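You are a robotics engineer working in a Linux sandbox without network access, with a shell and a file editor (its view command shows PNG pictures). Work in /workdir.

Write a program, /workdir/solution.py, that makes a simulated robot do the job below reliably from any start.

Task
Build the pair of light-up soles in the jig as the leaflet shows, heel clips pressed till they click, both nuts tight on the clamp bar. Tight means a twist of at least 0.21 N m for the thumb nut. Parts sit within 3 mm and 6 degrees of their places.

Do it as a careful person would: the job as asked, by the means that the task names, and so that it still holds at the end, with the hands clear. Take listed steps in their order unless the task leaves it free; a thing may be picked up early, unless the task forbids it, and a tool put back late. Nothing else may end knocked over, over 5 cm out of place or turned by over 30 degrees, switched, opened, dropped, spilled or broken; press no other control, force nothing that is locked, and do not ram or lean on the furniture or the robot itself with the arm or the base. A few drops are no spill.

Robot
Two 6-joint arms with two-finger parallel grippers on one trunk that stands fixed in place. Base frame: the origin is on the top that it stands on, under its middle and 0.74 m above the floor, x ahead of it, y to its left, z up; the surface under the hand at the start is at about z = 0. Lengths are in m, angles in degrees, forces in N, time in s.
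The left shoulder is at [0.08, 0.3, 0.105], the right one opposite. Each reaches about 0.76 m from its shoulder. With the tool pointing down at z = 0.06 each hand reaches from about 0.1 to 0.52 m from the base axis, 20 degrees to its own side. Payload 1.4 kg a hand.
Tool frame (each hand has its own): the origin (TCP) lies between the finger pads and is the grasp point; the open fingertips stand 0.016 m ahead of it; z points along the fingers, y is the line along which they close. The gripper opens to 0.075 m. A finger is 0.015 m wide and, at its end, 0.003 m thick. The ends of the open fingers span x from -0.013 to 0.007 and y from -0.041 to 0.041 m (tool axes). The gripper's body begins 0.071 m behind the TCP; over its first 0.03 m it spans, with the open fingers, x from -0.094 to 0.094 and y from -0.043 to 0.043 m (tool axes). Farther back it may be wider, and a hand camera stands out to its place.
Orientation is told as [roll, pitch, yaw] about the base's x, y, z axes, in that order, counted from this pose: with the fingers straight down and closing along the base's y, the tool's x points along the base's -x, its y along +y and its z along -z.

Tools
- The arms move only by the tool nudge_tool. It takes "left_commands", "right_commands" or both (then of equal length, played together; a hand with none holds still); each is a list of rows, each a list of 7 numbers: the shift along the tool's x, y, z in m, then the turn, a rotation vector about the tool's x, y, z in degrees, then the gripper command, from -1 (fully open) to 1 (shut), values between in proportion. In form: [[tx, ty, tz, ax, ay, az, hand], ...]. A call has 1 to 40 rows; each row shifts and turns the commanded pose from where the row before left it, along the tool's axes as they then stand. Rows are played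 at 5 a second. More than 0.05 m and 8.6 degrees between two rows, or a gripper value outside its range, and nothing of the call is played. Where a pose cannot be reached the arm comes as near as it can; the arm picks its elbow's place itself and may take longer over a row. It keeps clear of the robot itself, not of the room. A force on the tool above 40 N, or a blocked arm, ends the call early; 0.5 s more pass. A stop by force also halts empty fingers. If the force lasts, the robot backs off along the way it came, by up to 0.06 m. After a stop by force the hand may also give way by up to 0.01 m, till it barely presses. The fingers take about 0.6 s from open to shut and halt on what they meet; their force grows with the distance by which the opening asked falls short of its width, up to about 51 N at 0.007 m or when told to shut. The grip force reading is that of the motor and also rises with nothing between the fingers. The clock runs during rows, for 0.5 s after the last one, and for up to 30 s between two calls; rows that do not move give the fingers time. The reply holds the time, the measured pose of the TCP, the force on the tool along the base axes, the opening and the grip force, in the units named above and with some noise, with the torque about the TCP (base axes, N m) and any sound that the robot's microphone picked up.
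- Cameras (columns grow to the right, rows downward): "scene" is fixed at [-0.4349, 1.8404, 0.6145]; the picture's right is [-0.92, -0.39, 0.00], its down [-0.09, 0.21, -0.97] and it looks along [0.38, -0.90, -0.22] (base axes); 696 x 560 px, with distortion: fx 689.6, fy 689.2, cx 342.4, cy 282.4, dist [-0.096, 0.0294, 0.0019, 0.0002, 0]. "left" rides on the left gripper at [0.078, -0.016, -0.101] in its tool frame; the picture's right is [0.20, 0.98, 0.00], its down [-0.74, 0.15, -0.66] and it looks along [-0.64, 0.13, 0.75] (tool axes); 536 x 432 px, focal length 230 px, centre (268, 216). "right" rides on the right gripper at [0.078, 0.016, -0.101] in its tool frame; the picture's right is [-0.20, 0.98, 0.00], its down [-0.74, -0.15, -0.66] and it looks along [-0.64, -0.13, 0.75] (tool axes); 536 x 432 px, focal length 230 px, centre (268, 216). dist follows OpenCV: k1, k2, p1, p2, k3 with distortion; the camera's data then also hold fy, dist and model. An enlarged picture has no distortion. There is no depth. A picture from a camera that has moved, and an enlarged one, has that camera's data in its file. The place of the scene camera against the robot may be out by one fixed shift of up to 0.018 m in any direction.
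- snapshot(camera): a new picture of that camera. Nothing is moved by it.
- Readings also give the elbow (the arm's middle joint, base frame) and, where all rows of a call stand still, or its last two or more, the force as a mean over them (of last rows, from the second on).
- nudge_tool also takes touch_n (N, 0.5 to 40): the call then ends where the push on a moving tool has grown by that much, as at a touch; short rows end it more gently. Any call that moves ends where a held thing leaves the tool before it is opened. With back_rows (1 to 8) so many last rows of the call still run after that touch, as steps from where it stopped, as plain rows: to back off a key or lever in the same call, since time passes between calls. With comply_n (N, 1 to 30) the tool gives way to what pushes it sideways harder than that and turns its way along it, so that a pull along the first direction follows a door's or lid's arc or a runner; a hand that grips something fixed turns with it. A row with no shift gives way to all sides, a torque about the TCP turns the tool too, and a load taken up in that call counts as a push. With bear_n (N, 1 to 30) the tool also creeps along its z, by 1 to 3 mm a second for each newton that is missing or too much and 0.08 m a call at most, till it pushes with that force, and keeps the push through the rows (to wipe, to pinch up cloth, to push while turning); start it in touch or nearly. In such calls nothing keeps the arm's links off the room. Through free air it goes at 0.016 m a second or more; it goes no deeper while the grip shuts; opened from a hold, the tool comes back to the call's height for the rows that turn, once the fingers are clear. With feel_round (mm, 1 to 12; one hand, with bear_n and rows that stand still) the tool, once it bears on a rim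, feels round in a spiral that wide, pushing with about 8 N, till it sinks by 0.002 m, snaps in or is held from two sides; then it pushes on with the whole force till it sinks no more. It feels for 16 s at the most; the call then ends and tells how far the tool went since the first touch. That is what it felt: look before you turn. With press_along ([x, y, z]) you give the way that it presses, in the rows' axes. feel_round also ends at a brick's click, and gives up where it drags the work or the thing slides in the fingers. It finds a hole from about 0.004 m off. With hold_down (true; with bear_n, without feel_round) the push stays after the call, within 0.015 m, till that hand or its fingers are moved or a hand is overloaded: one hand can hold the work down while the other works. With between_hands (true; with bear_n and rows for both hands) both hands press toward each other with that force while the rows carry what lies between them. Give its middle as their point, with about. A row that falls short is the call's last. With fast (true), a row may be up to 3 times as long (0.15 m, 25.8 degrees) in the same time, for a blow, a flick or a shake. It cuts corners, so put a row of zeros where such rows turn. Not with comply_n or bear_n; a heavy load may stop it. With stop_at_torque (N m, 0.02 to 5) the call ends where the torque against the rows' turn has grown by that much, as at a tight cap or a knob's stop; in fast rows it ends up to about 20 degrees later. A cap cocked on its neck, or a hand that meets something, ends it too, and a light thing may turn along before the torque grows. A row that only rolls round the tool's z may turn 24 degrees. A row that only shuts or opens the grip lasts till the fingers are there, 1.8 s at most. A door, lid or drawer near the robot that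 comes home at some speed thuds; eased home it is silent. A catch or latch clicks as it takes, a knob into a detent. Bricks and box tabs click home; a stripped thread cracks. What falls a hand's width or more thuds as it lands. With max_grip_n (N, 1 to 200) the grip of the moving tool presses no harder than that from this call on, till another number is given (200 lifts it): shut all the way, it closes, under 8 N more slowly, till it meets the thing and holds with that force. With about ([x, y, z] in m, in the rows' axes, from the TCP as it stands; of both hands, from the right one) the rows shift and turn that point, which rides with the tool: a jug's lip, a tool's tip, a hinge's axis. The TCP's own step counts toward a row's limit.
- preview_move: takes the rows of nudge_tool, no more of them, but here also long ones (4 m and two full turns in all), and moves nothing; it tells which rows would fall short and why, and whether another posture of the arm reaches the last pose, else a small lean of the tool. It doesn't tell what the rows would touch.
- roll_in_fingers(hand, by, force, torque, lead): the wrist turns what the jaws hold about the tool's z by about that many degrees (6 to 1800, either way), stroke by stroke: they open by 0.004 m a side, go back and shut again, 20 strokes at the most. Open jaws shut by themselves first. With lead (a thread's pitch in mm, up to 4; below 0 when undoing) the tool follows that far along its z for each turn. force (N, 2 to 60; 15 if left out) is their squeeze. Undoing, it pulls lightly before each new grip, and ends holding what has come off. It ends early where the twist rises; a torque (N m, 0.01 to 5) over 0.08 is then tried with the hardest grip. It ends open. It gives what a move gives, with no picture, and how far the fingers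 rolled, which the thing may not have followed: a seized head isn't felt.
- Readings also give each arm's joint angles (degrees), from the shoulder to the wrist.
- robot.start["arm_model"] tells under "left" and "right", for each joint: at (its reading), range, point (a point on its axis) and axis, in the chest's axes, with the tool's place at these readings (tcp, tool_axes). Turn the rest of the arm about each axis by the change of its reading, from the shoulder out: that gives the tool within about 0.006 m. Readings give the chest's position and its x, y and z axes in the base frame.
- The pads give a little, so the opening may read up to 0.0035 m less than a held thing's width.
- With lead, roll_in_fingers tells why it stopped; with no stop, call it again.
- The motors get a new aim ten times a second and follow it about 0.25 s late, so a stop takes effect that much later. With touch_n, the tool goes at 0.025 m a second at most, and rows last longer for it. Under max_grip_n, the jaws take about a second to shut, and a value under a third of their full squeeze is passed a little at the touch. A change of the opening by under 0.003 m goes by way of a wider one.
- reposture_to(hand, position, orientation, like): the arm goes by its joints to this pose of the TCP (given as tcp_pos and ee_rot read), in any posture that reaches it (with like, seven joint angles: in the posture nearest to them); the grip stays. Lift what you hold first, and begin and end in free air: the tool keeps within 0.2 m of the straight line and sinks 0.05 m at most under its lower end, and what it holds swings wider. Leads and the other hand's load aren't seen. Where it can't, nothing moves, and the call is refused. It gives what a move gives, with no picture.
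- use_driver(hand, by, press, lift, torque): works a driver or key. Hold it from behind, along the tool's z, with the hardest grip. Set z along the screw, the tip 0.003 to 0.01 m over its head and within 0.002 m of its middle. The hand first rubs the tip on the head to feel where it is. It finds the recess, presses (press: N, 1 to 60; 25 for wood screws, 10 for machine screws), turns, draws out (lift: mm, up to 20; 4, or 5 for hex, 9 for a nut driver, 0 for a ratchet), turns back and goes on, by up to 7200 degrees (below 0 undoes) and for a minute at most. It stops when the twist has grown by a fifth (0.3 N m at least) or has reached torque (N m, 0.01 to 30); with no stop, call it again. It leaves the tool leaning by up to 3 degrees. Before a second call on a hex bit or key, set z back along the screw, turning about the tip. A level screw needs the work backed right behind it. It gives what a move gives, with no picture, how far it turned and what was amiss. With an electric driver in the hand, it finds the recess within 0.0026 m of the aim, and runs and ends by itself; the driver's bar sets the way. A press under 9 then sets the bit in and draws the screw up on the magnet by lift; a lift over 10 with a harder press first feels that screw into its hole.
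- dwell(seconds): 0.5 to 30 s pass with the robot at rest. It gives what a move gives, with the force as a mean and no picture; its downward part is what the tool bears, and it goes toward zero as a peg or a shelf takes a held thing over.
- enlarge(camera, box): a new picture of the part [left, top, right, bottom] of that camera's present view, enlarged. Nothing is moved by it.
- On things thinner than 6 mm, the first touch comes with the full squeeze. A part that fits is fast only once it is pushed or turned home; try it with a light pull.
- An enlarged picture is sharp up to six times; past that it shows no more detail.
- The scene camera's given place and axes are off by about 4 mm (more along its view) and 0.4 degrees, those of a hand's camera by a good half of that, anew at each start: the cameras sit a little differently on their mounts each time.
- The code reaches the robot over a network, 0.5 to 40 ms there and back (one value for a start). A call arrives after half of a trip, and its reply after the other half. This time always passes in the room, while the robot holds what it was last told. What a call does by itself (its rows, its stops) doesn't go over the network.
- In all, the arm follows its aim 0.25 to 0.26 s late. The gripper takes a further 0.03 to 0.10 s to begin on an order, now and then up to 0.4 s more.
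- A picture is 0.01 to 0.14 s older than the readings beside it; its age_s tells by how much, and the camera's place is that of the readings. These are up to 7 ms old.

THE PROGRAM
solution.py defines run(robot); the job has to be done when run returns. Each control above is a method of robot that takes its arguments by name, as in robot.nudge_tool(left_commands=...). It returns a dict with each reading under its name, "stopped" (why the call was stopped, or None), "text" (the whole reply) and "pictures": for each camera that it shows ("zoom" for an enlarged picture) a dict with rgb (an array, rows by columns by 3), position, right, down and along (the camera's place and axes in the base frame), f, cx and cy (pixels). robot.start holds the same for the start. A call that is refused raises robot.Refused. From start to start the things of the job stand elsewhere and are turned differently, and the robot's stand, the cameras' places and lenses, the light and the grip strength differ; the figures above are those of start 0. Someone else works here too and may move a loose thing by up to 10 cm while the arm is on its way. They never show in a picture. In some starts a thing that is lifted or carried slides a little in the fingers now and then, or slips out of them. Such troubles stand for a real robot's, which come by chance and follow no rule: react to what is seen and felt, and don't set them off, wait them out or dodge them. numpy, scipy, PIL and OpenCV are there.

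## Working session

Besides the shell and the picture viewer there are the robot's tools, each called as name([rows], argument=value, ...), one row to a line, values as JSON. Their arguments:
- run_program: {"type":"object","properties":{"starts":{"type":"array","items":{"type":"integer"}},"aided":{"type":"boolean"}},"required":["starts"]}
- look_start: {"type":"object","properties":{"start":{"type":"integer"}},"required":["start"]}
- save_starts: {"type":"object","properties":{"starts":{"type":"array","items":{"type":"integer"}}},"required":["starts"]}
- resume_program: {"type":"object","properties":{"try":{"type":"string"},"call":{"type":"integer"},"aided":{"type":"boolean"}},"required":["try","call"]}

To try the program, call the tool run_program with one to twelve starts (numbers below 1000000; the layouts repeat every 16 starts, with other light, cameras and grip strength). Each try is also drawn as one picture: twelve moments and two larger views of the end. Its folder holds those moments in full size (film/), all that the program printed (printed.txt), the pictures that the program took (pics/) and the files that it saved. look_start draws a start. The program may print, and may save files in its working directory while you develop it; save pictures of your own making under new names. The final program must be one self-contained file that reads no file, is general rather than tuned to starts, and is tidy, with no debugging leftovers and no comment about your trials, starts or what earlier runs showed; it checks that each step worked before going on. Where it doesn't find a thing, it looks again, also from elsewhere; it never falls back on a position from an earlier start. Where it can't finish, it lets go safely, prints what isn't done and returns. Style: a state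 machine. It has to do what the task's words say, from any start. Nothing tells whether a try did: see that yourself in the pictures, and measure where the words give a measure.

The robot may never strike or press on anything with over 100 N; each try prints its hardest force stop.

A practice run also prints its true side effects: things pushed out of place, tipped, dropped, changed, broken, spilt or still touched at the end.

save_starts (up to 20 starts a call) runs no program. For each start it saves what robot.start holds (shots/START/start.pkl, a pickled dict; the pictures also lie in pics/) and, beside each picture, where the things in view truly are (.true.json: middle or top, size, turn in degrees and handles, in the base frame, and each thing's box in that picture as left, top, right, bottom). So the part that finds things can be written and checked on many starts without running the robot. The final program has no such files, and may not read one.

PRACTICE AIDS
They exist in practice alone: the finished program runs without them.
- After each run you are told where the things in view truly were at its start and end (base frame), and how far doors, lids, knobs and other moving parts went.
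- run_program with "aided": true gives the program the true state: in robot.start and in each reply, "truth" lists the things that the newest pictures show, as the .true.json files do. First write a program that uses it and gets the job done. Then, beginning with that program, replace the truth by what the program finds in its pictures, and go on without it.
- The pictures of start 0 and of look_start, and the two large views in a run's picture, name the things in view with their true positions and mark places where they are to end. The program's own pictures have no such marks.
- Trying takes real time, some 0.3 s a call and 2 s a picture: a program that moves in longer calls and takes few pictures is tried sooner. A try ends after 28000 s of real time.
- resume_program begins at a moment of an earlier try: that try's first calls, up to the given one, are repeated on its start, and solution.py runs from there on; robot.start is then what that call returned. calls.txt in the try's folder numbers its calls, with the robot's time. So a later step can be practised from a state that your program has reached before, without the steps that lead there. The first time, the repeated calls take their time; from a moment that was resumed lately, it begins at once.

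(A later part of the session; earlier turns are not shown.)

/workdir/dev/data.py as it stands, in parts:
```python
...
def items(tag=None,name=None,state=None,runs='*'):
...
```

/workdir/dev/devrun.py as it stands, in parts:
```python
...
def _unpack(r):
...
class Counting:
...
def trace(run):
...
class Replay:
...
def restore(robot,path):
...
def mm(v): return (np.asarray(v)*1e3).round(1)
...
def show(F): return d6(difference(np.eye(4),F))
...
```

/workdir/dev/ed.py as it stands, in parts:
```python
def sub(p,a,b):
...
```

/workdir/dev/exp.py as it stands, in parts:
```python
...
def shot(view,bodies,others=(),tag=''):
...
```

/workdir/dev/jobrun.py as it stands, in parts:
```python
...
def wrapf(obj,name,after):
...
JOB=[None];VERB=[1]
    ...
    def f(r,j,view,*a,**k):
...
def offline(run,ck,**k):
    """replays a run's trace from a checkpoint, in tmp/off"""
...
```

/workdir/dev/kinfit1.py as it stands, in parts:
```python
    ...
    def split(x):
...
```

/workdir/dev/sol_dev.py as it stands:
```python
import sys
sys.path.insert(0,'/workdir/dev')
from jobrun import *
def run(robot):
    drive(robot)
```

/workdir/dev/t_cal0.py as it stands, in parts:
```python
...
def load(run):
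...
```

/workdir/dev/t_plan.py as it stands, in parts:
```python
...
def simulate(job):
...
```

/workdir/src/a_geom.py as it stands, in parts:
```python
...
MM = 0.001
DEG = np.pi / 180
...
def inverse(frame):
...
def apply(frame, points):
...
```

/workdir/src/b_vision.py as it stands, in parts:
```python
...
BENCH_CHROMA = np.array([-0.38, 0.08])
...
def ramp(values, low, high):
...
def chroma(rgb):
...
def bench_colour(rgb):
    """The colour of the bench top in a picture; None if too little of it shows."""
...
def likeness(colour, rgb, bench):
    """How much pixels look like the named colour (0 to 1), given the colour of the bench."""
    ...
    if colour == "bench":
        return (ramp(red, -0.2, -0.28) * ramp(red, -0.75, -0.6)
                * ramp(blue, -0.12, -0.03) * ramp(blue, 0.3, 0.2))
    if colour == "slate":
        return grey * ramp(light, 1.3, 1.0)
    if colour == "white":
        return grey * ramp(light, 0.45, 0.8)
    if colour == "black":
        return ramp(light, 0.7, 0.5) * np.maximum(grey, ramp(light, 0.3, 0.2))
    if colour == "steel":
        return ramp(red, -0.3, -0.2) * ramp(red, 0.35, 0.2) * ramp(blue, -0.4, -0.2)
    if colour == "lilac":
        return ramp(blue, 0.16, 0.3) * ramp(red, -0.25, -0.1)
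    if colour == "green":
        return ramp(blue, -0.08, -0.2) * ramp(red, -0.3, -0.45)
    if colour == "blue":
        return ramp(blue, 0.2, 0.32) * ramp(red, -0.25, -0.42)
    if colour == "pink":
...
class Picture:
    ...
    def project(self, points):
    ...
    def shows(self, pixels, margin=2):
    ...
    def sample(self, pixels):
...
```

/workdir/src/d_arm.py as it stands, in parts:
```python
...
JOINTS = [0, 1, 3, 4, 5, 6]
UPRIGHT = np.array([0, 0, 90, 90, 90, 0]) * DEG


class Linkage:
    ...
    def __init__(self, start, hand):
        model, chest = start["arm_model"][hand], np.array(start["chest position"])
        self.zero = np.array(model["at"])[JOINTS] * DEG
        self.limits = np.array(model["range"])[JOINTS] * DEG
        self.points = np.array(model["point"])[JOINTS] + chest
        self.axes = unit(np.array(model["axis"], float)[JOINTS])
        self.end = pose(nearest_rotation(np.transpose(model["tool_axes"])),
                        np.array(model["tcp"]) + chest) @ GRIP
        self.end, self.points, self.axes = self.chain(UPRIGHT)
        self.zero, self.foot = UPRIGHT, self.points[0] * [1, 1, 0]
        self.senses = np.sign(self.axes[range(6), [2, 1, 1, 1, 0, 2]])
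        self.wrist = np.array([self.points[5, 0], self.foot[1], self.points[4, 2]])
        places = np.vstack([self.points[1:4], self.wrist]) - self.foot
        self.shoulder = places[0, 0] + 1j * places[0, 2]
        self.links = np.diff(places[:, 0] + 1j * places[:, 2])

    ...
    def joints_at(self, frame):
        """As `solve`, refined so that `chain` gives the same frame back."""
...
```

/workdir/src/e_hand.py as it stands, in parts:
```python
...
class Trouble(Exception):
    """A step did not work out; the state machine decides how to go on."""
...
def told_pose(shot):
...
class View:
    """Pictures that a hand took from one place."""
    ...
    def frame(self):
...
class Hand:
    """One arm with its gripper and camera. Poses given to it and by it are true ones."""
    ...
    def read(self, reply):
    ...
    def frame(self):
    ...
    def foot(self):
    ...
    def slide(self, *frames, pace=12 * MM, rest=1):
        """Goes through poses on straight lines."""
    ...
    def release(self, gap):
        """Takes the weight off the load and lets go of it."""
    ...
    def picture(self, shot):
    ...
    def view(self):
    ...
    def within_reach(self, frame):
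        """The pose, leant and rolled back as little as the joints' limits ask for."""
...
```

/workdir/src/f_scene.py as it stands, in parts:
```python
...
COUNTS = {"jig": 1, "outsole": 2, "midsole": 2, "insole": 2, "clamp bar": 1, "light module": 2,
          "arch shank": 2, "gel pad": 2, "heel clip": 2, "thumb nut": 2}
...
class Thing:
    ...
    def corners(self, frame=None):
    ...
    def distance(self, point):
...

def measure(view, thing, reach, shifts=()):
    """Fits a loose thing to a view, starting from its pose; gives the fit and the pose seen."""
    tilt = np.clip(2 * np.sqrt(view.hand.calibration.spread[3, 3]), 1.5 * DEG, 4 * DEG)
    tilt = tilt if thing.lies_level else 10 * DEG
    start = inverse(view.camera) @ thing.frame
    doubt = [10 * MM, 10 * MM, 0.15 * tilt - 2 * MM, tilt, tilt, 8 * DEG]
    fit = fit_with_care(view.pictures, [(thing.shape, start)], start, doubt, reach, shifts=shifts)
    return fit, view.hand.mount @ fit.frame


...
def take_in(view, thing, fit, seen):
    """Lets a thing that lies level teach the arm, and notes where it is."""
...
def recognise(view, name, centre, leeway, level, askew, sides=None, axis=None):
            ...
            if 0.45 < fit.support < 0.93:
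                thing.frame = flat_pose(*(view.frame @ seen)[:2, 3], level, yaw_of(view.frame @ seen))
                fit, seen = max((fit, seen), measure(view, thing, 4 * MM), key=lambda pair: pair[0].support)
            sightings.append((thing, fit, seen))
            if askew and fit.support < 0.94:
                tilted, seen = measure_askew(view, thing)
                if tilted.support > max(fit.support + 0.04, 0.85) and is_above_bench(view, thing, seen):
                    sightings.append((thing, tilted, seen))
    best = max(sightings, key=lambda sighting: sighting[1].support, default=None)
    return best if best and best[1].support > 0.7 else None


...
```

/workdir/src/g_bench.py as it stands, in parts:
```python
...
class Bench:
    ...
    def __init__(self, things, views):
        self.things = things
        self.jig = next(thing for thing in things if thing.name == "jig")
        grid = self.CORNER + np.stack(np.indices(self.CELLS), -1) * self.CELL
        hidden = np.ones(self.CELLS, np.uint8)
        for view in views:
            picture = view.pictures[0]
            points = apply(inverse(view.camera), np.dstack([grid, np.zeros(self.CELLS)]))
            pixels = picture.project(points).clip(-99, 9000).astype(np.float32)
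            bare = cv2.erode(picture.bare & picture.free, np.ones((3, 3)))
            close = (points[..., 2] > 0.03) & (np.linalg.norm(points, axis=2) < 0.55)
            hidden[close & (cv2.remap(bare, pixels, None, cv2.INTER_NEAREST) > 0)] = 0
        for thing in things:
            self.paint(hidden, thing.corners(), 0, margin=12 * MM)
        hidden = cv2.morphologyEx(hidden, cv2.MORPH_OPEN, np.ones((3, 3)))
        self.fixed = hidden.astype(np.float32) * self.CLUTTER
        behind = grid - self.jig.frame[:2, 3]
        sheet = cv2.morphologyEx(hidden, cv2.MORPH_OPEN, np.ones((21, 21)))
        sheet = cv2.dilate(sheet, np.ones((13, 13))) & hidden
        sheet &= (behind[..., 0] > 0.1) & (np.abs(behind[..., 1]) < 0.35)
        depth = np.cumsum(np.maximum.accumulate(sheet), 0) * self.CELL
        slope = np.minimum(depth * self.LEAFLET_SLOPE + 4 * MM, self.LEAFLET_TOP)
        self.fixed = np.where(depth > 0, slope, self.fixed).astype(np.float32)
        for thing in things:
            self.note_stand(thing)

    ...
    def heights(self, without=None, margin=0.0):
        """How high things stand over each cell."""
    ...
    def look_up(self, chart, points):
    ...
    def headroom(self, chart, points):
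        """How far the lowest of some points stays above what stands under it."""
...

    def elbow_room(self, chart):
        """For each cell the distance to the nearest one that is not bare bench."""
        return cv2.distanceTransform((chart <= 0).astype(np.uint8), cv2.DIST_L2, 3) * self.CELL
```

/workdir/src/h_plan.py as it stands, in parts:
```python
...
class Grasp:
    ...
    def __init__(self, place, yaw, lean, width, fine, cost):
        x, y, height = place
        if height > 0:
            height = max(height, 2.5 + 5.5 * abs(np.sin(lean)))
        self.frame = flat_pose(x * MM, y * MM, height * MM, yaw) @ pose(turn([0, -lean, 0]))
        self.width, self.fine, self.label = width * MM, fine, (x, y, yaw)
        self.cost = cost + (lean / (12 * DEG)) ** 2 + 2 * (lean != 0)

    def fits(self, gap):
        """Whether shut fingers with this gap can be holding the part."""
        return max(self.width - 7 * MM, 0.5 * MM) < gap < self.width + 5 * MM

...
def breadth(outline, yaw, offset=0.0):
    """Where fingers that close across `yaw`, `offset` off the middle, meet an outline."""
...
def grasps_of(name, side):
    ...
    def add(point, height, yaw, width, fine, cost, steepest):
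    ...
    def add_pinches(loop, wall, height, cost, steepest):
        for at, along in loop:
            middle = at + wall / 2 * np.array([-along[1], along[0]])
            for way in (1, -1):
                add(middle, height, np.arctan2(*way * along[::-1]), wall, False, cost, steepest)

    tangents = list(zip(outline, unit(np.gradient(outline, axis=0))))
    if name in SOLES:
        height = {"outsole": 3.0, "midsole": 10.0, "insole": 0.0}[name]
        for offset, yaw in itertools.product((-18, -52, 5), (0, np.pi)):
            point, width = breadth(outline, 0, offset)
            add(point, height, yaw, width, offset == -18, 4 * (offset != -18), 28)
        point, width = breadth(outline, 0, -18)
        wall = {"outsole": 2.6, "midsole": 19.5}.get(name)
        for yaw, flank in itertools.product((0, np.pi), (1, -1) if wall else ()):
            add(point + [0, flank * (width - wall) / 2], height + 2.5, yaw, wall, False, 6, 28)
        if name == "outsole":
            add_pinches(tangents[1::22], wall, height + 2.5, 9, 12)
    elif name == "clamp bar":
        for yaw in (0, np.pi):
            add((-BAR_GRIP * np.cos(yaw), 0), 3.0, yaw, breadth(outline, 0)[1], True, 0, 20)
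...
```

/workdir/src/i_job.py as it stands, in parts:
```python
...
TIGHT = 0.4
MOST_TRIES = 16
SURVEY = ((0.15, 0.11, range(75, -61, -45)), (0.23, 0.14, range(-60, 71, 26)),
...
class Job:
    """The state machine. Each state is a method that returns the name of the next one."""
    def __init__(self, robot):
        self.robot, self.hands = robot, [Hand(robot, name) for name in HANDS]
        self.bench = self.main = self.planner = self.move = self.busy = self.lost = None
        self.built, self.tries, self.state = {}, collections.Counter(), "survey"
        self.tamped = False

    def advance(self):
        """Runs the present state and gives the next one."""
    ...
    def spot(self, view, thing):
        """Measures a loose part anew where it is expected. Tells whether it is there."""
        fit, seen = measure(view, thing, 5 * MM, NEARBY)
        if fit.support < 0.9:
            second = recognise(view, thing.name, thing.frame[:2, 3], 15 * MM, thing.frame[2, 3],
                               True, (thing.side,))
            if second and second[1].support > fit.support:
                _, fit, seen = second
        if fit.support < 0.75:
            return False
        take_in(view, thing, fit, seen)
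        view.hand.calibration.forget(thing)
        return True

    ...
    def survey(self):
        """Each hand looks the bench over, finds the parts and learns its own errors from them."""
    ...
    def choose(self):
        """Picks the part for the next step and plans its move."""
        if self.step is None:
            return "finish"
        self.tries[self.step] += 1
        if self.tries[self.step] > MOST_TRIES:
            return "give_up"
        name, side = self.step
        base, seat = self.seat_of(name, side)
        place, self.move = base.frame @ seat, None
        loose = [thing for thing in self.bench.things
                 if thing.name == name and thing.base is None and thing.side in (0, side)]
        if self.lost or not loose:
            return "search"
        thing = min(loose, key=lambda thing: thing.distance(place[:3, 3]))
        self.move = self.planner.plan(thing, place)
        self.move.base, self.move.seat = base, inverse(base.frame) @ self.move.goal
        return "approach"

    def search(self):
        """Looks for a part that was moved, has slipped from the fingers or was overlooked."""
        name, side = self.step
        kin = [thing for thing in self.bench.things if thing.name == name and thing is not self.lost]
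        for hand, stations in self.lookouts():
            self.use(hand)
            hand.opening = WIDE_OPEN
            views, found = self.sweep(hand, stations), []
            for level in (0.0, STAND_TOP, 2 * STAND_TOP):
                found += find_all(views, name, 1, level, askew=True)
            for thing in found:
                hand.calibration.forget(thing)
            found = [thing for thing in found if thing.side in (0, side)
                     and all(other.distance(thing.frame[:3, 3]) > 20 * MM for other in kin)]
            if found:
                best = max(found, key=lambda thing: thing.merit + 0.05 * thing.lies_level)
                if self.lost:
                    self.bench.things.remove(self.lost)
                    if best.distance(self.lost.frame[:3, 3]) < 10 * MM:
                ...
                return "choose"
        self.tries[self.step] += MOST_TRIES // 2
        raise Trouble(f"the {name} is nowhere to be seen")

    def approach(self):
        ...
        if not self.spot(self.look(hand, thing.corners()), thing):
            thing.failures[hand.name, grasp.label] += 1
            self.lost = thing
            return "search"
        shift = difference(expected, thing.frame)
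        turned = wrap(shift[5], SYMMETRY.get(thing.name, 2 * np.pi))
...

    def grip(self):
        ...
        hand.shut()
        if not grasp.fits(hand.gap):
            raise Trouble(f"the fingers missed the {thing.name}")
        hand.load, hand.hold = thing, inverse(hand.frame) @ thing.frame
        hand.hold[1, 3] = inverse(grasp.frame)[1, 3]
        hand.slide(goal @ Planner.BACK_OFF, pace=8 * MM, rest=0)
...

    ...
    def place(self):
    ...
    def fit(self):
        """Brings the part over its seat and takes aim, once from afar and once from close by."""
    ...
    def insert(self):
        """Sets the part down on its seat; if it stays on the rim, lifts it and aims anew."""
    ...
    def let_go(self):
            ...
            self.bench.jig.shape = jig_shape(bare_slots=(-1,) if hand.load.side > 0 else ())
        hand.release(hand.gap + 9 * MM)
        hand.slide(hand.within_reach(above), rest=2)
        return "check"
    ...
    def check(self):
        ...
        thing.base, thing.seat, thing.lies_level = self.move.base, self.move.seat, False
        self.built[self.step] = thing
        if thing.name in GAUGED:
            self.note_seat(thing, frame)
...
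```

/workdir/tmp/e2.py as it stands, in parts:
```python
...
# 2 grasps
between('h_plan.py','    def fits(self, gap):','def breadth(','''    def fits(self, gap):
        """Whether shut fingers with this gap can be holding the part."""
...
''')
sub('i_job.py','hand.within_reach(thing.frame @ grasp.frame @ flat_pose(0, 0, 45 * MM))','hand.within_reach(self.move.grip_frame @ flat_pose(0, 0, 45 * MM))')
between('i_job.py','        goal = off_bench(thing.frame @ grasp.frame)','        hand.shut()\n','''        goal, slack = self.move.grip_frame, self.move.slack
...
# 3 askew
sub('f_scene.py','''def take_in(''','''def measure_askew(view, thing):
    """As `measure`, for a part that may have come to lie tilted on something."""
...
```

View /workdir/tmp/a.png

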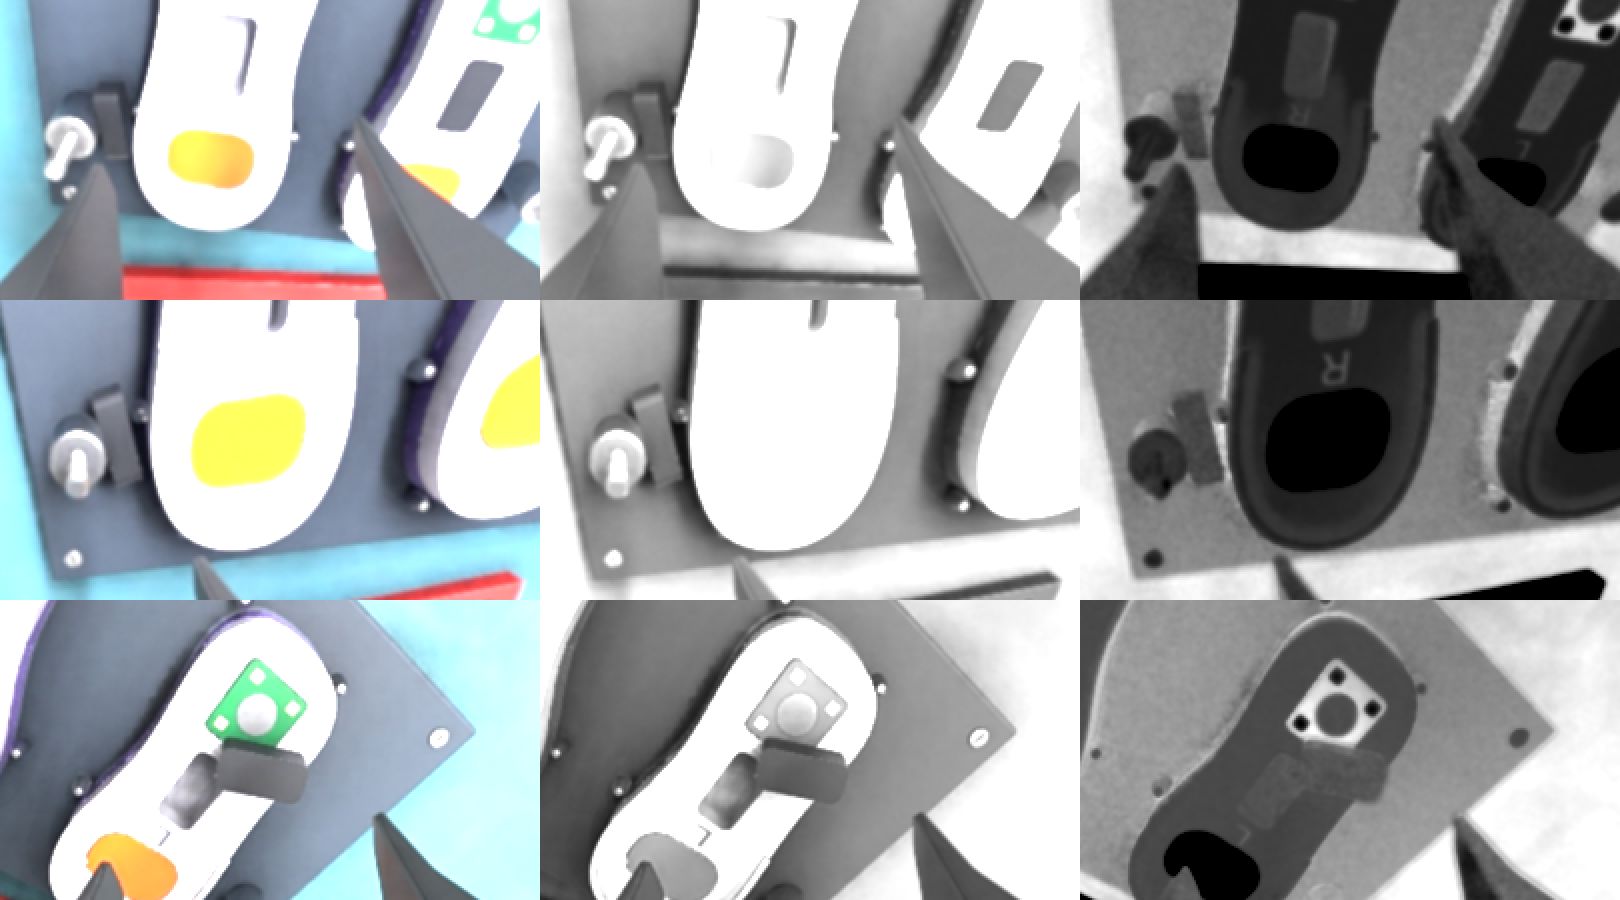

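```bash
cd /workdir; ls runs/*/trace.pkl | wc -l; df -h /workdir | tail -1; cat > tmp/t10.py <<'EOF'
import sys,glob;sys.path.insert(0,'/workdir/dev')
from devrun import *
from devrun import _unpack
for d in sorted(glob.glob('runs/0[23]*/trace.pkl'))[-26:]:
    run=d.split('/')[1];cks=sorted(glob.glob(f'runs/{run}/ck_*_choose.pkl'),key=lambda s:int(s.split('_')[-2]))
    if not cks: continue
    rp=Replay(run);tr=rp.tr
    try: rb,job=restore(rp,cks[0])
    except Exception as e: print(run,e);continue
    for h in job.hands:
        S={'plate':[],'shank':[],'white':[]}
        for n in range(1,rb.n):
            k,kw,r=tr[n]
            if k!='snapshot' or kw['camera']!=h.name: continue
            r=_unpack(r);h.read(r);shot=r['pictures'][h.name];c=bench_colour(shot['rgb'])
            if c is None: continue
            h.bench=c;p=h.picture(shot);v=View(h,h.linkage.joints_at(told_pose(shot)@inverse(h.told_mount)))
            for t in job.bench.things:
                if t.name=='jig': pts=[(x,y,12) for x in range(-80,1,10) for y in(-120,-105,0,105,120)];key='plate'
                elif t.name=='arch shank': pts=[(x,y,11.4) for x in(-8,-4,0,4,8) for y in(-2,2)];key='shank'
                elif t.name=='midsole': pts=[(x,y,20) for x in(-30,-20,-10,0) for y in(-20,20)];key='white'
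                else: continue
                q=apply(inverse(v.camera)@t.frame,np.array(pts)*MM)
                if not .05<np.linalg.norm(q,axis=1).mean()<.33 or q[:,2].min()<.05: continue
                px=p.project(q);ok=p.shows(px,4)
                if ok.sum()<6: continue
                rgb=np.median(p.sample(px[ok][None])[0],0);r_,b_=chroma(rgb);cast=np.array(chroma(c))-BENCH_CHROMA
                S[key].append((b_-cast[1]-r_+cast[0],rgb[1]/c[1],b_-r_))
        print(run,h.name[0],*[f'{k} n={len(v)} tint {np.percentile(np.array(v)[:,0],[10,50,90]).round(2)} light {np.percentile(np.array(v)[:,1],[10,90]).round(2)}' for k,v in S.items() if v and k!='white'],'white',np.round(np.median(np.array(S['white'])[:,0]),2) if S['white'] else '')
EOF
python3 tmp/t10.py
```

```text
64
/dev/vda        252G   11G   72G  13% /Traceback (most recent call last):
  File "/workdir/tmp/t10.py", line 15, in <module>
    r=_unpack(r);h.read(r);shot=r['pictures'][h.name];c=bench_colour(shot['rgb'])
                 ~~~~~~^^^
  File "/workdir/src/e_hand.py", line 67, in read
    angles = Rotation.from_euler("xyz", reply[self.name + "_ee_rot"], degrees=True)
                                        ~~~~~^^^^^^^^^^^^^^^^^^^^^^^
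KeyError: 'left_ee_rot'
```

```bash
cd /workdir; sed -i 's/r=_unpack(r);h.read(r);/r=_unpack(r);h.gap=.075;/' tmp/t10.py; python3 tmp/t10.py
```

```text
027_start56 l plate n=1 tint [0.24 0.24 0.24] light [0.59 0.59] shank n=6 tint [0.04 0.05 0.06] light [0.41 0.48] white 0.05
027_start56 r plate n=9 tint [0.19 0.21 0.25] light [0.48 0.76] shank n=7 tint [0.03 0.03 0.06] light [0.37 0.45] white 0.01
027_start57 l plate n=1 tint [0.22 0.22 0.22] light [0.59 0.59] shank n=4 tint [0.03 0.04 0.06] light [0.42 0.47] white -0.05
027_start57 r plate n=8 tint [0.2  0.22 0.25] light [0.5  0.73] shank n=7 tint [0.02 0.04 0.07] light [0.39 0.45] white 0.0
027_start58 l plate n=1 tint [0.24 0.24 0.24] light [0.57 0.57] shank n=3 tint [0.05 0.06 0.06] light [0.45 0.48] white -0.0
027_start58 r plate n=9 tint [0.19 0.22 0.26] light [0.42 0.77] shank n=2 tint [0.01 0.03 0.05] light [0.38 0.45] white -0.0
027_start59 l plate n=12 tint [0.16 0.21 0.23] light [0.36 0.73] shank n=10 tint [0.01 0.02 0.05] light [0.33 0.48] white 0.0
027_start59 r shank n=4 tint [0.03 0.04 0.05] light [0.41 0.54] white -0.09
027_start60 l plate n=2 tint [0.25 0.25 0.25] light [0.59 0.66] shank n=3 tint [0.05 0.06 0.06] light [0.44 0.52] white -0.01
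027_start60 r plate n=9 tint [0.2  0.23 0.27] light [0.44 0.76] shank n=6 tint [0.02 0.04 0.05] light [0.39 0.51] white 0.01
027_start61 l plate n=1 tint [0.23 0.23 0.23] light [0.62 0.62] shank n=4 tint [0.03 0.04 0.05] light [0.43 0.48] white 0.01
027_start61 r plate n=10 tint [0.19 0.22 0.26] light [0.48 0.81] shank n=8 tint [0.02 0.05 0.06] light [0.41 0.48] white 0.01
027_start62 l plate n=1 tint [0.24 0.24 0.24] light [0.61 0.61] shank n=4 tint [0.03 0.05 0.06] light [0.4  0.51] white 0.01
027_start62 r plate n=10 tint [0.19 0.21 0.25] light [0.46 0.86] shank n=5 tint [0.02 0.05 0.06] light [0.36 0.44] white 0.0
027_start63 l plate n=1 tint [0.23 0.23 0.23] light [0.6 0.6] shank n=5 tint [0.04 0.05 0.06] light [0.42 0.48] white -0.03
027_start63 r plate n=7 tint [0.21 0.22 0.24] light [0.48 0.74] shank n=5 tint [0.   0.02 0.04] light [0.39 0.46] white -0.01
028_start64 l plate n=2 tint [0.23 0.24 0.24] light [0.6  0.65] shank n=7 tint [0.04 0.06 0.07] light [0.38 0.46] white -0.03
028_start64 r plate n=9 tint [0.2  0.22 0.26] light [0.43 0.77] shank n=6 tint [0.02 0.04 0.06] light [0.41 0.47] white -0.01
028_start65 l plate n=7 tint [0.18 0.19 0.22] light [0.43 0.59] shank n=11 tint [0.02 0.03 0.06] light [0.35 0.46] white 0.02
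028_start65 r shank n=5 tint [0.02 0.03 0.04] light [0.44 0.56] white 0.05
028_start66 l plate n=7 tint [0.19 0.21 0.22] light [0.44 0.62] shank n=7 tint [0.02 0.03 0.04] light [0.36 0.45] white 0.03
028_start66 r shank n=5 tint [0.03 0.04 0.45] light [0.51 0.92] white 0.03
028_start67 l plate n=1 tint [0.22 0.22 0.22] light [0.61 0.61] shank n=6 tint [0.03 0.04 0.07] light [0.37 0.48] white 0.01
028_start67 r plate n=9 tint [0.2  0.22 0.25] light [0.48 0.78] shank n=10 tint [0.   0.03 0.06] light [0.38 0.47] white 0.01
029_start64 l plate n=2 tint [0.24 0.24 0.24] light [0.6  0.65] shank n=7 tint [0.04 0.06 0.07] light [0.38 0.46] white -0.03
029_start64 r plate n=9 tint [0.19 0.24 0.26] light [0.43 0.77] shank n=6 tint [0.01 0.03 0.07] light [0.41 0.47] white -0.01
029_start65 l plate n=7 tint [0.19 0.2  0.22] light [0.43 0.59] shank n=11 tint [0.01 0.02 0.06] light [0.35 0.46] white 0.01
029_start65 r shank n=5 tint [0.02 0.02 0.04] light [0.44 0.56] white 0.06
030_start68 l plate n=2 tint [0.22 0.23 0.23] light [0.55 0.59] shank n=4 tint [0.05 0.05 0.06] light [0.42 0.46] white -0.0
030_start68 r plate n=8 tint [0.2  0.22 0.24] light [0.47 0.74] shank n=5 tint [0.03 0.05 0.05] light [0.45 0.5 ] white -0.0
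030_start69 l plate n=7 tint [0.19 0.2  0.23] light [0.44 0.61] shank n=11 tint [0.02 0.05 0.07] light [0.38 0.47] white -0.01
030_start69 r shank n=5 tint [0.01 0.02 0.04] light [0.44 0.53] white 0.03
030_start70 l plate n=7 tint [0.18 0.2  0.22] light [0.44 0.64] shank n=9 tint [0.01 0.04 0.06] light [0.4  0.45] white -0.03
030_start70 r shank n=4 tint [0.01 0.04 0.05] light [0.43 0.53] white 0.0
030_start71 l plate n=1 tint [0.23 0.23 0.23] light [0.6 0.6] shank n=3 tint [0.05 0.05 0.06] light [0.42 0.46] white 0.01
030_start71 r plate n=9 tint [0.19 0.22 0.26] light [0.46 0.77] shank n=6 tint [0.03 0.04 0.06] light [0.41 0.48] white 0.01
030_start72 l plate n=1 tint [0.25 0.25 0.25] light [0.6 0.6] shank n=5 tint [0.04 0.05 0.05] light [0.42 0.49] white -0.01
030_start72 r plate n=9 tint [0.2  0.21 0.26] light [0.49 0.76] shank n=7 tint [0.02 0.03 0.07] light [0.38 0.45] white 0.0
030_start73 l plate n=1 tint [0.24 0.24 0.24] light [0.57 0.57] shank n=5 tint [0.03 0.04 0.06] light [0.41 0.49] white -0.02
030_start73 r plate n=9 tint [0.19 0.2  0.26] light [0.48 0.73] shank n=7 tint [0.03 0.04 0.07] light [0.39 0.45] white -0.0
030_start74 l plate n=1 tint [0.23 0.23 0.23] light [0.59 0.59] shank n=3 tint [0.03 0.05 0.06] light [0.44 0.48] white 0.01
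030_start74 r plate n=10 tint [0.19 0.22 0.27] light [0.43 0.76] shank n=3 tint [0.02 0.05 0.06] light [0.4  0.48] white -0.01
030_start75 l plate n=12 tint [0.17 0.21 0.24] light [0.38 0.73] shank n=10 tint [0.   0.03 0.05] light [0.35 0.48] white 0.0
030_start75 r shank n=3 tint [0.03 0.04 0.06] light [0.41 0.5 ] white -0.01
031_start76 l plate n=2 tint [0.23 0.23 0.24] light [0.57 0.65] shank n=3 tint [0.04 0.05 0.06] light [0.44 0.53] white 0.01
031_start76 r plate n=10 tint [0.2  0.22 0.28] light [0.42 0.76] shank n=6 tint [0.02 0.04 0.06] light [0.39 0.51] white 0.01
031_start77 l plate n=2 tint [0.23 0.23 0.23] light [0.57 0.62] shank n=4 tint [0.03 0.05 0.06] light [0.43 0.49] white -0.01
031_start77 r plate n=10 tint [0.19 0.22 0.26] light [0.49 0.85] shank n=9 tint [0.02 0.04 0.05] light [0.41 0.52] white -0.0
031_start78 l plate n=1 tint [0.24 0.24 0.24] light [0.6 0.6] shank n=4 tint [0.04 0.05 0.06] light [0.41 0.52] white 0.02
031_start78 r plate n=9 tint [0.21 0.22 0.26] light [0.49 0.74] shank n=5 tint [0.02 0.05 0.06] light [0.39 0.45] white 0.01
031_start79 l plate n=1 tint [0.24 0.24 0.24] light [0.62 0.62] shank n=5 tint [0.04 0.05 0.06] light [0.43 0.49] white -0.02
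031_start79 r plate n=7 tint [0.2  0.21 0.24] light [0.48 0.74] shank n=5 tint [0.02 0.02 0.05] light [0.37 0.45] white -0.0
```

```bash
cd /workdir; cat > tmp/t11.py <<'EOF'
import sys,glob;sys.path.insert(0,'/workdir/dev')
from devrun import *
S=collections.defaultdict(list)
class R: 
    start=None;Refused=Exception
for d in sorted(glob.glob('runs/03[01]*/trace.pkl'))+sorted(glob.glob('runs/027*/trace.pkl')):
    run=d.split('/')[1];rp=Replay(run)
    for ck in glob.glob(f'runs/{run}/ck_*_fit.pkl')+glob.glob(f'runs/{run}/ck_*_ferry.pkl'):
        rb,j=restore(rp,ck);m=j.move
        S[m.thing.name,m.grasp.fine].append((m.hand.gap-m.grasp.width)*1e3)
for k,v in sorted(S.items()): print(k,len(v),np.percentile(v,[0,5,50,95,100]).round(1))
EOF
python3 tmp/t11.py
```

```text
('arch shank', np.True_) 49 [-1.3 -1.2 -1.  -0.8 -0.7]
('clamp bar', np.True_) 18 [-27.9  -4.6  -0.3  -0.1  -0.1]
('gel pad', np.False_) 3 [-0.9 -0.9 -0.8 -0.5 -0.4]
('gel pad', np.True_) 63 [-1.  -0.9 -0.7 -0.4 -0.2]
('heel clip', False) 27 [-0.9 -0.7 -0.1  2.2  2.5]
('heel clip', np.True_) 31 [-1.6 -1.5 -1.2 -1.1 -1.1]
('insole', np.False_) 1 [0. 0. 0. 0. 0.]
('insole', np.True_) 50 [-1.2 -1.1 -0.6 -0.1  0.1]
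('light module', np.False_) 17 [-3.4 -3.3 -1.  -0.7 -0.6]
('light module', np.True_) 51 [-1.3 -1.2 -0.9 -0.6 -0.5]
('midsole', np.False_) 3 [-1.2 -1.2 -0.9 -0.8 -0.8]
('midsole', np.True_) 56 [-1.6 -1.3  0.2  0.9  1.3]
('outsole', False) 4 [-1.3 -1.3 -1.1 -1.  -0.9]
('outsole', np.True_) 48 [-58.9  -1.1  -0.1   0.3   0.6]
('thumb nut', np.False_) 4 [-2.5 -2.2 -0.7 -0.6 -0.6]
('thumb nut', np.True_) 38 [-28.8  -2.7  -1.3  -0.9  -0.8]
```

```bash
cd /workdir; cat dev/ed.py; cat dev/t_plan.py; cat > tmp/e1.py <<'EOF'
import sys;sys.path.insert(0,'/workdir/dev')
from ed import *
sub('b_vision.py','''        return ramp(light, 0.7, 0.5) * np.maximum(grey, ramp(light, 0.3, 0.2))
''','''        bluest = 0.125 + 0.1 * ramp(light, 0.3, 0.15)
        return ramp(light, 0.72, 0.54) * ramp(blue - red - bluest, 0.04, -0.04) * ramp(red, 0.3, 0.15)
''')
sub('d_arm.py','''        self.points = np.array(model["point"])''','''        self.limits[2, 0] = STRAIGHTEST_ELBOW
        self.points = np.array(model["point"])''')
sub('d_arm.py','''UPRIGHT = np.array([0, 0, 90, 90, 90, 0]) * DEG
''','''UPRIGHT = np.array([0, 0, 90, 90, 90, 0]) * DEG
STRAIGHTEST_ELBOW = 36 * DEG
''')
sub('h_plan.py','''max(height, 2.5 + 5.5 * abs(np.sin(lean)))''','''max(height, min(height, 2.5) + 5.5 * abs(np.sin(lean)))''')
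sub('h_plan.py','''< gap < self.width + 5 * MM''','''< gap < self.width + 3 * MM''')
sub('h_plan.py','''        height = {"outsole": 3.0, "midsole": 10.0, "insole": 0.0}[name]
        for offset, yaw in itertools.product((-18, -52, 5), (0, np.pi)):
            point, width = breadth(outline, 0, offset)
            add(point, height, yaw, width, offset == -18, 4 * (offset != -18), 28)
''','''        height = {"outsole": 3.0, "midsole": 10.0, "insole": 1.3}[name]
        for offset, yaw in itertools.product((-18, -52, 5), (0, np.pi)):
            (point, width), fine = breadth(outline, 0, offset), offset == -18
            add(point, 0.0 if fine and name == "insole" else height, yaw, width, fine, 4 * (not fine), 28)
''')
sub('i_job.py','''        hand.release(hand.gap + 9 * MM)
        hand.slide(hand.within_reach(above), rest=2)''','''        hand.release(hand.gap + (20 if hand.load.name == "insole" else 9) * MM)
        hand.slide(hand.within_reach(above), rest=2)''')
sub('f_scene.py','''def measure(view, thing, reach, shifts=()):''','''def is_genuine(view, thing, seen):
    """Tells a black part from a shadow or an empty pocket of its size."""
    if thing.shape.colour != "black":
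        return True
    picture, face = view.pictures[0], np.vstack([thing.shape.outline * share for share in (0.3, 0.6)])
    points = np.c_[face * MM, np.full(len(face), thing.shape.height)]
    pixels = picture.project(apply(inverse(view.hand.mount) @ seen, points))
    return likeness("black", picture.sample(pixels[None]), picture.bench).mean() > 0.6


def measure(view, thing, reach, shifts=()):''')
sub('f_scene.py','''    best = max(sightings, key=lambda sighting: sighting[1].support, default=None)
''','''    best = max((sighting for sighting in sightings if is_genuine(view, sighting[0], sighting[2])),
               key=lambda sighting: sighting[1].support, default=None)
''')
EOF
python3 tmp/e1.py
```

```text
def sub(p,a,b):
    p='/workdir/src/'+p if '/' not in p else p
    s=open(p).read();assert s.count(a)==1,(p,a,s.count(a));open(p,'w').write(s.replace(a,b))
def between(p,a,b,new):
    p='/workdir/src/'+p if '/' not in p else p
    s=open(p).read();i=s.index(a);j=s.index(b,i) if b else len(s);open(p,'w').write(s[:i]+new+s[j:])
from jobrun import *
import glob
Hand.clears_itself=lambda h,f: np.linalg.norm((f@[0,0,.13,1])[:2]-h.foot[:2])>.16
def simulate(job):
    out=[]
    for step in STEPS:
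        s=step[0].split()[-1][:3]+':'
        for hop in range(4):
            try: job.choose()
            except Trouble as e: s+=f' FAIL({e})';return ' '.join(out+[s])
            m=job.move;lean=tilt_of(m.grasp.frame)/DEG
            s+=m.hand.name[0]+(f'{lean:.0f}' if lean>1 else '')+('' if m.final else '>')+(f'g{(m.gap-m.grasp.width)*1e3:.0f}' if m.gap-m.grasp.width<.011 else '')
            m.thing.frame=m.goal
            if m.final: m.thing.base,m.thing.seat=m.base,m.seat;job.built[step]=m.thing;break
        else: return ' '.join(out+[s,'LOOP'])
        out.append(s)
    return ' '.join(out)
if __name__=='__main__':
  for run in sys.argv[1:]:
    R=Replay.__new__(Replay);R.start=None
    r,job=restore(R,sorted(glob.glob(f'/workdir/runs/{run}/ck_*choose.pkl'),key=lambda f:int(f.split('_')[-2]))[0]);job.tries=collections.Counter();job.lost=None;t0=time.time()
    print(run[4:],job.main.name[0],simulate(job),round(time.time()-t0))
```

```bash
cd /workdir; diff -r bak/src5 src
```

```text
diff -r bak/src5/b_vision.py src/b_vision.py
164c164,165
<         return ramp(light, 0.7, 0.5) * np.maximum(grey, ramp(light, 0.3, 0.2))
---
>         bluest = 0.125 + 0.1 * ramp(light, 0.3, 0.15)
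>         return ramp(light, 0.72, 0.54) * ramp(blue - red - bluest, 0.04, -0.04) * ramp(red, 0.3, 0.15)
diff -r bak/src5/d_arm.py src/d_arm.py
10a11
> STRAIGHTEST_ELBOW = 36 * DEG
19a21
>         self.limits[2, 0] = STRAIGHTEST_ELBOW
diff -r bak/src5/f_scene.py src/f_scene.py
54a55,64
> def is_genuine(view, thing, seen):
>     """Tells a black part from a shadow or an empty pocket of its size."""
>     if thing.shape.colour != "black":
>         return True
>     picture, face = view.pictures[0], np.vstack([thing.shape.outline * share for share in (0.3, 0.6)])
>     points = np.c_[face * MM, np.full(len(face), thing.shape.height)]
>     pixels = picture.project(apply(inverse(view.hand.mount) @ seen, points))
>     return likeness("black", picture.sample(pixels[None]), picture.bench).mean() > 0.6
> 
> 
113c123,124
<     best = max(sightings, key=lambda sighting: sighting[1].support, default=None)
---
>     best = max((sighting for sighting in sightings if is_genuine(view, sighting[0], sighting[2])),
>                key=lambda sighting: sighting[1].support, default=None)
diff -r bak/src5/h_plan.py src/h_plan.py
17c17
<             height = max(height, 2.5 + 5.5 * abs(np.sin(lean)))
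---
>             height = max(height, min(height, 2.5) + 5.5 * abs(np.sin(lean)))
24c24
<         return max(self.width - 7 * MM, 0.5 * MM) < gap < self.width + 5 * MM
---
>         return max(self.width - 7 * MM, 0.5 * MM) < gap < self.width + 3 * MM
68c68
<         height = {"outsole": 3.0, "midsole": 10.0, "insole": 0.0}[name]
---
>         height = {"outsole": 3.0, "midsole": 10.0, "insole": 1.3}[name]
70,71c70,71
<             point, width = breadth(outline, 0, offset)
<             add(point, height, yaw, width, offset == -18, 4 * (offset != -18), 28)
---
>             (point, width), fine = breadth(outline, 0, offset), offset == -18
>             add(point, 0.0 if fine and name == "insole" else height, yaw, width, fine, 4 * (not fine), 28)
diff -r bak/src5/i_job.py src/i_job.py
419c419
<         hand.release(hand.gap + 9 * MM)
---
>         hand.release(hand.gap + (20 if hand.load.name == "insole" else 9) * MM)
```

```bash
cd /workdir; cat > tmp/e2.py <<'EOF'
import sys;sys.path.insert(0,'/workdir/dev')
from ed import *
sub('g_bench.py','''        self.fixed = np.where(depth > 0, slope, self.fixed).astype(np.float32)
''','''        self.leaflet = depth > 0
        self.fixed = np.where(self.leaflet, slope, self.fixed).astype(np.float32)
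''')
sub('g_bench.py','''    def elbow_room(self, chart):''','''    def supports(self, thing):
        """Whether a part can be lying where it was seen: not in the air, not in the leaflet."""
        return (self.headroom(self.heights(margin=12 * MM), thing.corners()) < 16 * MM
                and not self.look_up(self.leaflet, thing.frame[:3, 3]))

    def elbow_room(self, chart):''')
sub('i_job.py','''        self.tamped = False

''','''        self.misses, self.tamped = [], False

''')
sub('i_job.py','''        if self.lost or not loose:
            return "search"
        thing = min(loose, key=lambda thing: thing.distance(place[:3, 3]))
''','''        if self.lost or not loose:
            return "search"
        thing = min(loose, key=lambda thing: thing.distance(place[:3, 3]))
        if self.is_phantom(thing):
            self.lost = thing
            return "search"
''')
sub('i_job.py','''    def search(self):''','''    def is_phantom(self, thing):
        """Whether the hands have come for a part in vain at this place before, and again."""
        return sum(thing.distance(miss) < 12 * MM for miss in self.misses) > 1

    def search(self):''')
sub('i_job.py','''            found = [thing for thing in found if thing.side in (0, side)
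                     and all(''','''            found = [thing for thing in found if thing.side in (0, side)
                     and self.bench.supports(thing) and not self.is_phantom(thing)
                     and all(''')
sub('i_job.py','''        self.tries[self.step] += MOST_TRIES // 2
''','''        self.misses.clear()
        self.tries[self.step] += MOST_TRIES // 3
''')
sub('i_job.py','''            thing.failures[hand.name, grasp.label] += 1
            self.lost = thing
''','''            thing.failures[hand.name, grasp.label] += 1
            self.misses.append(thing.frame[:3, 3])
            self.lost = thing
''')
sub('i_job.py','''        if not grasp.fits(hand.gap):
            raise Trouble(f"the fingers missed''','''        if not grasp.fits(hand.gap):
            if hand.gap < grasp.width:
                self.misses.append(thing.frame[:3, 3])
            raise Trouble(f"the fingers missed''')
sub('i_job.py','''        self.built[self.step] = thing
''','''        self.built[self.step], self.misses = thing, []
''')
sub('i_job.py','MOST_TRIES = 16','MOST_TRIES = 24')
sub('i_job.py','''        if fit.support < 0.75:
            return False
        take_in(''','''        if fit.support < 0.75 or not is_genuine(view, thing, seen):
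            return False
        take_in(''')
EOF
python3 tmp/e2.py
cat > dev/t_survey.py <<'EOF'
"""replays the survey of runs with the present code, then plans the whole job"""
from t_plan import *
for run in sys.argv[1:]:
    os.makedirs('/workdir/tmp/off',exist_ok=True);os.chdir('/workdir/tmp/off');t0=time.time()
    rb=Counting(Replay(run));job=Job(rb);JOB[0]=job
    snaps=[n for n in sorted(rb.r.tr) if rb.r.tr[n][0]=='snapshot']
    def sweep(hand,stations):
        vs=[]
        for s in stations: rb.r.n=snaps.pop(0)-1;vs.append(hand.view())
        return vs
    job.sweep=sweep;job.park=lambda h:0
    for h in job.hands: h.travel=lambda *a,**k:0
    job.survey()
    c=collections.Counter(t.name for t in job.bench.things)
    print(run[4:],'missing',{k:v-c[k] for k,v in COUNTS.items() if c[k]!=v},'shanks',[round(t.merit,2) for t in job.bench.things if t.name=='arch shank'],'unsupported',[t.name for t in job.bench.things if job.bench.look_up(job.bench.leaflet,t.frame[:3,3])])
    print('   ',job.main.name[0],simulate(job),round(time.time()-t0),flush=True)
EOF
cd dev; (python3 t_survey.py 028_start6{4,5,6,7} 030_start{68,69,70,71} > ../tmp/s1.txt 2>&1 &  python3 t_survey.py 030_start{72,73,74,75} 031_start7{6,7,8,9} > ../tmp/s2.txt 2>&1; wait); cat ../tmp/s1.txt ../tmp/s2.txt
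```

```text
Still running in the background as job /tmp/bash_jobs.1000/f84565f91bc3 (pid 9866).
```

```bash
cd /workdir; cat tmp/s1.txt tmp/s2.txt | cut -c1-260
```

```text
start64 missing {} shanks [np.float64(0.99), np.float64(0.97)] unsupported []
    r out:r out:r mid:l>r mid:r mod:l12>r mod:r10>r pad:l>r pad:r8>r sha:l>r sha:r cli:r>rg8 cli:l24>rg8 ins:l>r ins:r bar:r nut:l>r nut:r 73
start65 missing {} shanks [np.float64(0.97), np.float64(0.98)] unsupported []
    l out:l out:l mid:l mid:l mod:l mod:l8>l pad:l pad:l40>l sha:l sha:l cli:l36>lg8 cli:r>lg8 ins:l ins:r10>l bar:l nut:l nut:l 51
start66 missing {} shanks [np.float64(0.96), np.float64(0.91)] unsupported []
    l out:l out:l mid:l mid:l>l mod:l mod:l12>l pad:l pad:r16>l sha:l sha:r>l cli:l20>lg8 cli:r>lg8 ins:l ins:l bar:l nut:l20>l nut:l 84
start67 missing {} shanks [np.float64(0.95), np.float64(0.94)] unsupported []
    r out:r out:r mid:r mid:r mod:l>r mod:r pad:l16>r pad:r sha:l>r sha:r cli:l>rg8 cli:rg8 ins:l20>r ins:r bar:r nut:l>r nut:r 94
start68 missing {} shanks [np.float64(1.0), np.float64(0.96)] unsupported []
    r out:r out:r mid:l>r mid:r mod:l>r mod:r pad:l>r pad:r sha:l>r sha:r cli:l>rg8 cli:r>rg8 ins:l10>r ins:r bar:r nut:l>r nut:r 93
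start69 missing {} shanks [np.float64(0.98), np.float64(0.97)] unsupported []
    l out:l out:l mid:l mid:l mod:l36>l mod:r>l pad:l pad:r>l sha:l sha:l cli:l36>lg8 cli:r>lg8 ins:l ins:r20>l bar:l nut:l nut:l 71
start70 missing {} shanks [np.float64(0.96), np.float64(0.89)] unsupported []
    l out:l out:l mid:l>l mid:l mod:l28>l mod:r>l pad:l12>l pad:r>l sha:l sha:l cli:l32>lg8 cli:r>lg8 ins:l ins:r>l bar:l nut:l nut:r>l 76
start71 missing {} shanks [np.float64(0.89), np.float64(0.94)] unsupported []
    r out:r out:r mid:r>r mid:r mod:r8>r mod:r pad:l>r pad:r sha:l>r sha:r cli:r>rg8 cli:l>rg8 ins:l>r ins:r bar:r nut:l20>r nut:r 97
start72 missing {} shanks [np.float64(0.91), np.float64(0.88)] unsupported []
    r out:r>r out:r mid:r mid:r mod:l>r mod:r8>r pad:r pad:r sha:l>r sha:r cli:l>rg8 cli:rg8 ins:l>r ins:r bar:r nut:r nut:l>r 68
start73 missing {} shanks [np.float64(0.97), np.float64(0.97)] unsupported []
    r out:r>r out:r mid:r>r mid:r mod:r mod:l>r pad:l10>r pad:r sha:l>r sha:r cli:l>rg8 cli:r>rg8 ins:l>r ins:r bar:r nut:l40>r nut:r 66
start74 missing {} shanks [np.float64(0.93), np.float64(0.84)] unsupported []
    r out:r out:r mid:l>r mid:r mod:l10>r mod:r20>r pad:l>r pad:r sha:l>r sha:r cli:l>rg8 cli:r>rg8 ins:l>r ins:r bar:r nut:l>r nut:r 100
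start75 missing {} shanks [np.float64(0.99), np.float64(0.86)] unsupported []
    l out:l out:l mid:l mid:l mod:l mod:l44>l pad:l pad:l24>l sha:l sha:l cli:l32>lg8 cli:r>lg8 ins:l>l ins:r>l bar:l nut:l nut:r20>l 82
start76 missing {} shanks [np.float64(0.98), np.float64(0.97)] unsupported []
    r out:r out:r mid:l>r mid:r mod:l12>r mod:r20>r pad:l>r pad:r sha:l>r sha:r cli:l12>rg8 cli:rg8 ins:l>r ins:r bar:r nut:r nut:l>r 101
start77 missing {} shanks [np.float64(0.94), np.float64(0.99)] unsupported []
    r out:r out:r mid:l>r mid:r mod:r mod:r pad:l>r pad:r sha:r sha:r cli:l>rg8 cli:r16>rg8 ins:l>r ins:r bar:r nut:l>r nut:r 85
start78 missing {} shanks [np.float64(0.99), np.float64(0.94)] unsupported []
    r out:r out:l>r mid:l10>r mid:r mod:l>r mod:r12>r pad:r pad:l>r sha:l>r sha:r cli:l>rg8 cli:r>rg8 ins:l10>r ins:r bar:r nut:r nut:r 96
start79 missing {} shanks [np.float64(0.99), np.float64(0.96)] unsupported []
    r out:r out:r mid:l>r mid:r mod:r mod:l>r pad:l>r pad:r sha:l>r sha:r cli:r12>rg8 cli:l>rg8 ins:l20>r ins:r bar:r nut:l>r nut:r 92
```

```bash
cd /workdir; cat > tmp/t8.py <<'EOF'
import sys; sys.path.insert(0,'/workdir/dev')
from jobrun import *
Hand.clears_itself=lambda h,f: np.linalg.norm((f@[0,0,.13,1])[:2]-h.foot[:2])>.16
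wrapf(base,'recognise',lambda r,v,name,c,l,lev,*a,**k:print('  rec',JOB[0].robot.n,mm(c),lev,r and (r[0].side,round(r[1].support,2),show(v.frame@r[2]))))
import devrun
rs=devrun.restore
def restore2(*a):
    r,j=rs(*a);j.misses=[];j.bench.leaflet=(j.bench.fixed>0)&(j.bench.fixed!=np.float32(.05))&(j.bench.fixed!=np.float32(.015));return r,j
import jobrun;jobrun.restore=restore2
j=offline(sys.argv[1],sys.argv[2],until=lambda j:j.state=='approach')
m=j.move
if m: print(j.robot.n,show(m.thing.frame),m.thing.lies_level,m.hand.name,show(m.grasp.frame),show(m.grip_frame),m.gap,m.slack,show(m.goal))
EOF
python3 tmp/t8.py 031_start78 540_search | tail -30; python3 tmp/t8.py 031_start79 567_search | tail -30
```

```text
  rec 542 [391.1  35. ] 0.0 None
  rec 542 [249.8 -85. ] 0.018000000000000002 (0, np.float64(0.97), array([233.93, -82.99,  35.22,   2.14,  -1.87, 115.88]))
  rec 542 [373.   20.2] 0.018000000000000002 None
  rec 542 [243.1 -90.2] 0.036000000000000004 (0, np.float64(0.95), array([233.71, -83.65,  36.24,   0.45,  -0.29, 115.03]))
  rec 542 [354.9   5.4] 0.036000000000000004 None
542 [233.93 -82.99  35.22   2.14  -1.87 115.88] False right [0.  0.  5.5 0.  0.  0. ] [233.99 -83.21  40.67   0.71  -0.62 115.9 ] 0.035874 0.0 [260.81 -97.58  23.72   0.17  -0.04  -0.59]
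  rec 573 [ 344.8 -257.6] 0.0 None
  rec 573 [ 287.6 -115.5] 0.0 None
  rec 573 [ 63.9 -17.3] 0.0 None
  rec 573 [308.  -82.3] 0.0 None
  rec 573 [304.2 -77.2] 0.0 None
  rec 573 [ 346.3 -124.7] 0.0 None
  rec 573 [ 328.1 -258.7] 0.018000000000000002 None
  rec 573 [ 275.7 -128.4] 0.018000000000000002 None
  rec 573 [ 68.1 -35.2] 0.018000000000000002 None
  rec 573 [292.  -94.8] 0.018000000000000002 (0, np.float64(0.71), array([288.55, -97.43,  18.64,   0.32,  -0.26,   0.07]))
  rec 573 [ 327.2 -133.7] 0.018000000000000002 None
  rec 573 [ 311.5 -259.8] 0.036000000000000004 None
  rec 573 [ 263.7 -141.2] 0.036000000000000004 None
  rec 573 [ 72.3 -53.1] 0.036000000000000004 None
  rec 573 [ 276.  -107.4] 0.036000000000000004 None
  rec 573 [ 277.6 -109.2] 0.036000000000000004 None
  rec 573 [ 308.  -142.8] 0.036000000000000004 None
  rec 577 [ 339.9 -260.1] 0.0 None
  rec 577 [294.8 -93.7] 0.0 (0, np.float64(0.87), array([285.04, -98.42,  22.06,   7.81,  -3.39,  -0.58]))
  rec 577 [ 341.4 -124.4] 0.0 None
  rec 577 [ 343.9 -274.1] 0.0 None
  rec 577 [ 334.3 -260.9] 0.018000000000000002 None
  rec 577 [287.6 -98.2] 0.018000000000000002 (0, np.float64(0.88), array([283.95, -99.33,  23.82,  -2.37,  -8.45, 179.65]))
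  rec 577 [ 335.8 -136.4] 0.018000000000000002 None
  rec 577 [ 332.6 -263.6] 0.018000000000000002 None
  rec 577 [ 328.8 -261.7] 0.036000000000000004 None
  rec 577 [ 280.3 -102.7] 0.036000000000000004 (0, np.float64(0.87), array([283.41, -99.45,  24.85,   6.06,  -0.6 ,   0.15]))
  rec 577 [ 330.1 -148.4] 0.036000000000000004 None
  rec 577 [ 321.3 -253.1] 0.036000000000000004 None
end of trace 579 wanted nudge_tool
```

```bash
cd /workdir; cp dev/sol_dev.py solution.py
```

```text
(no output)
```

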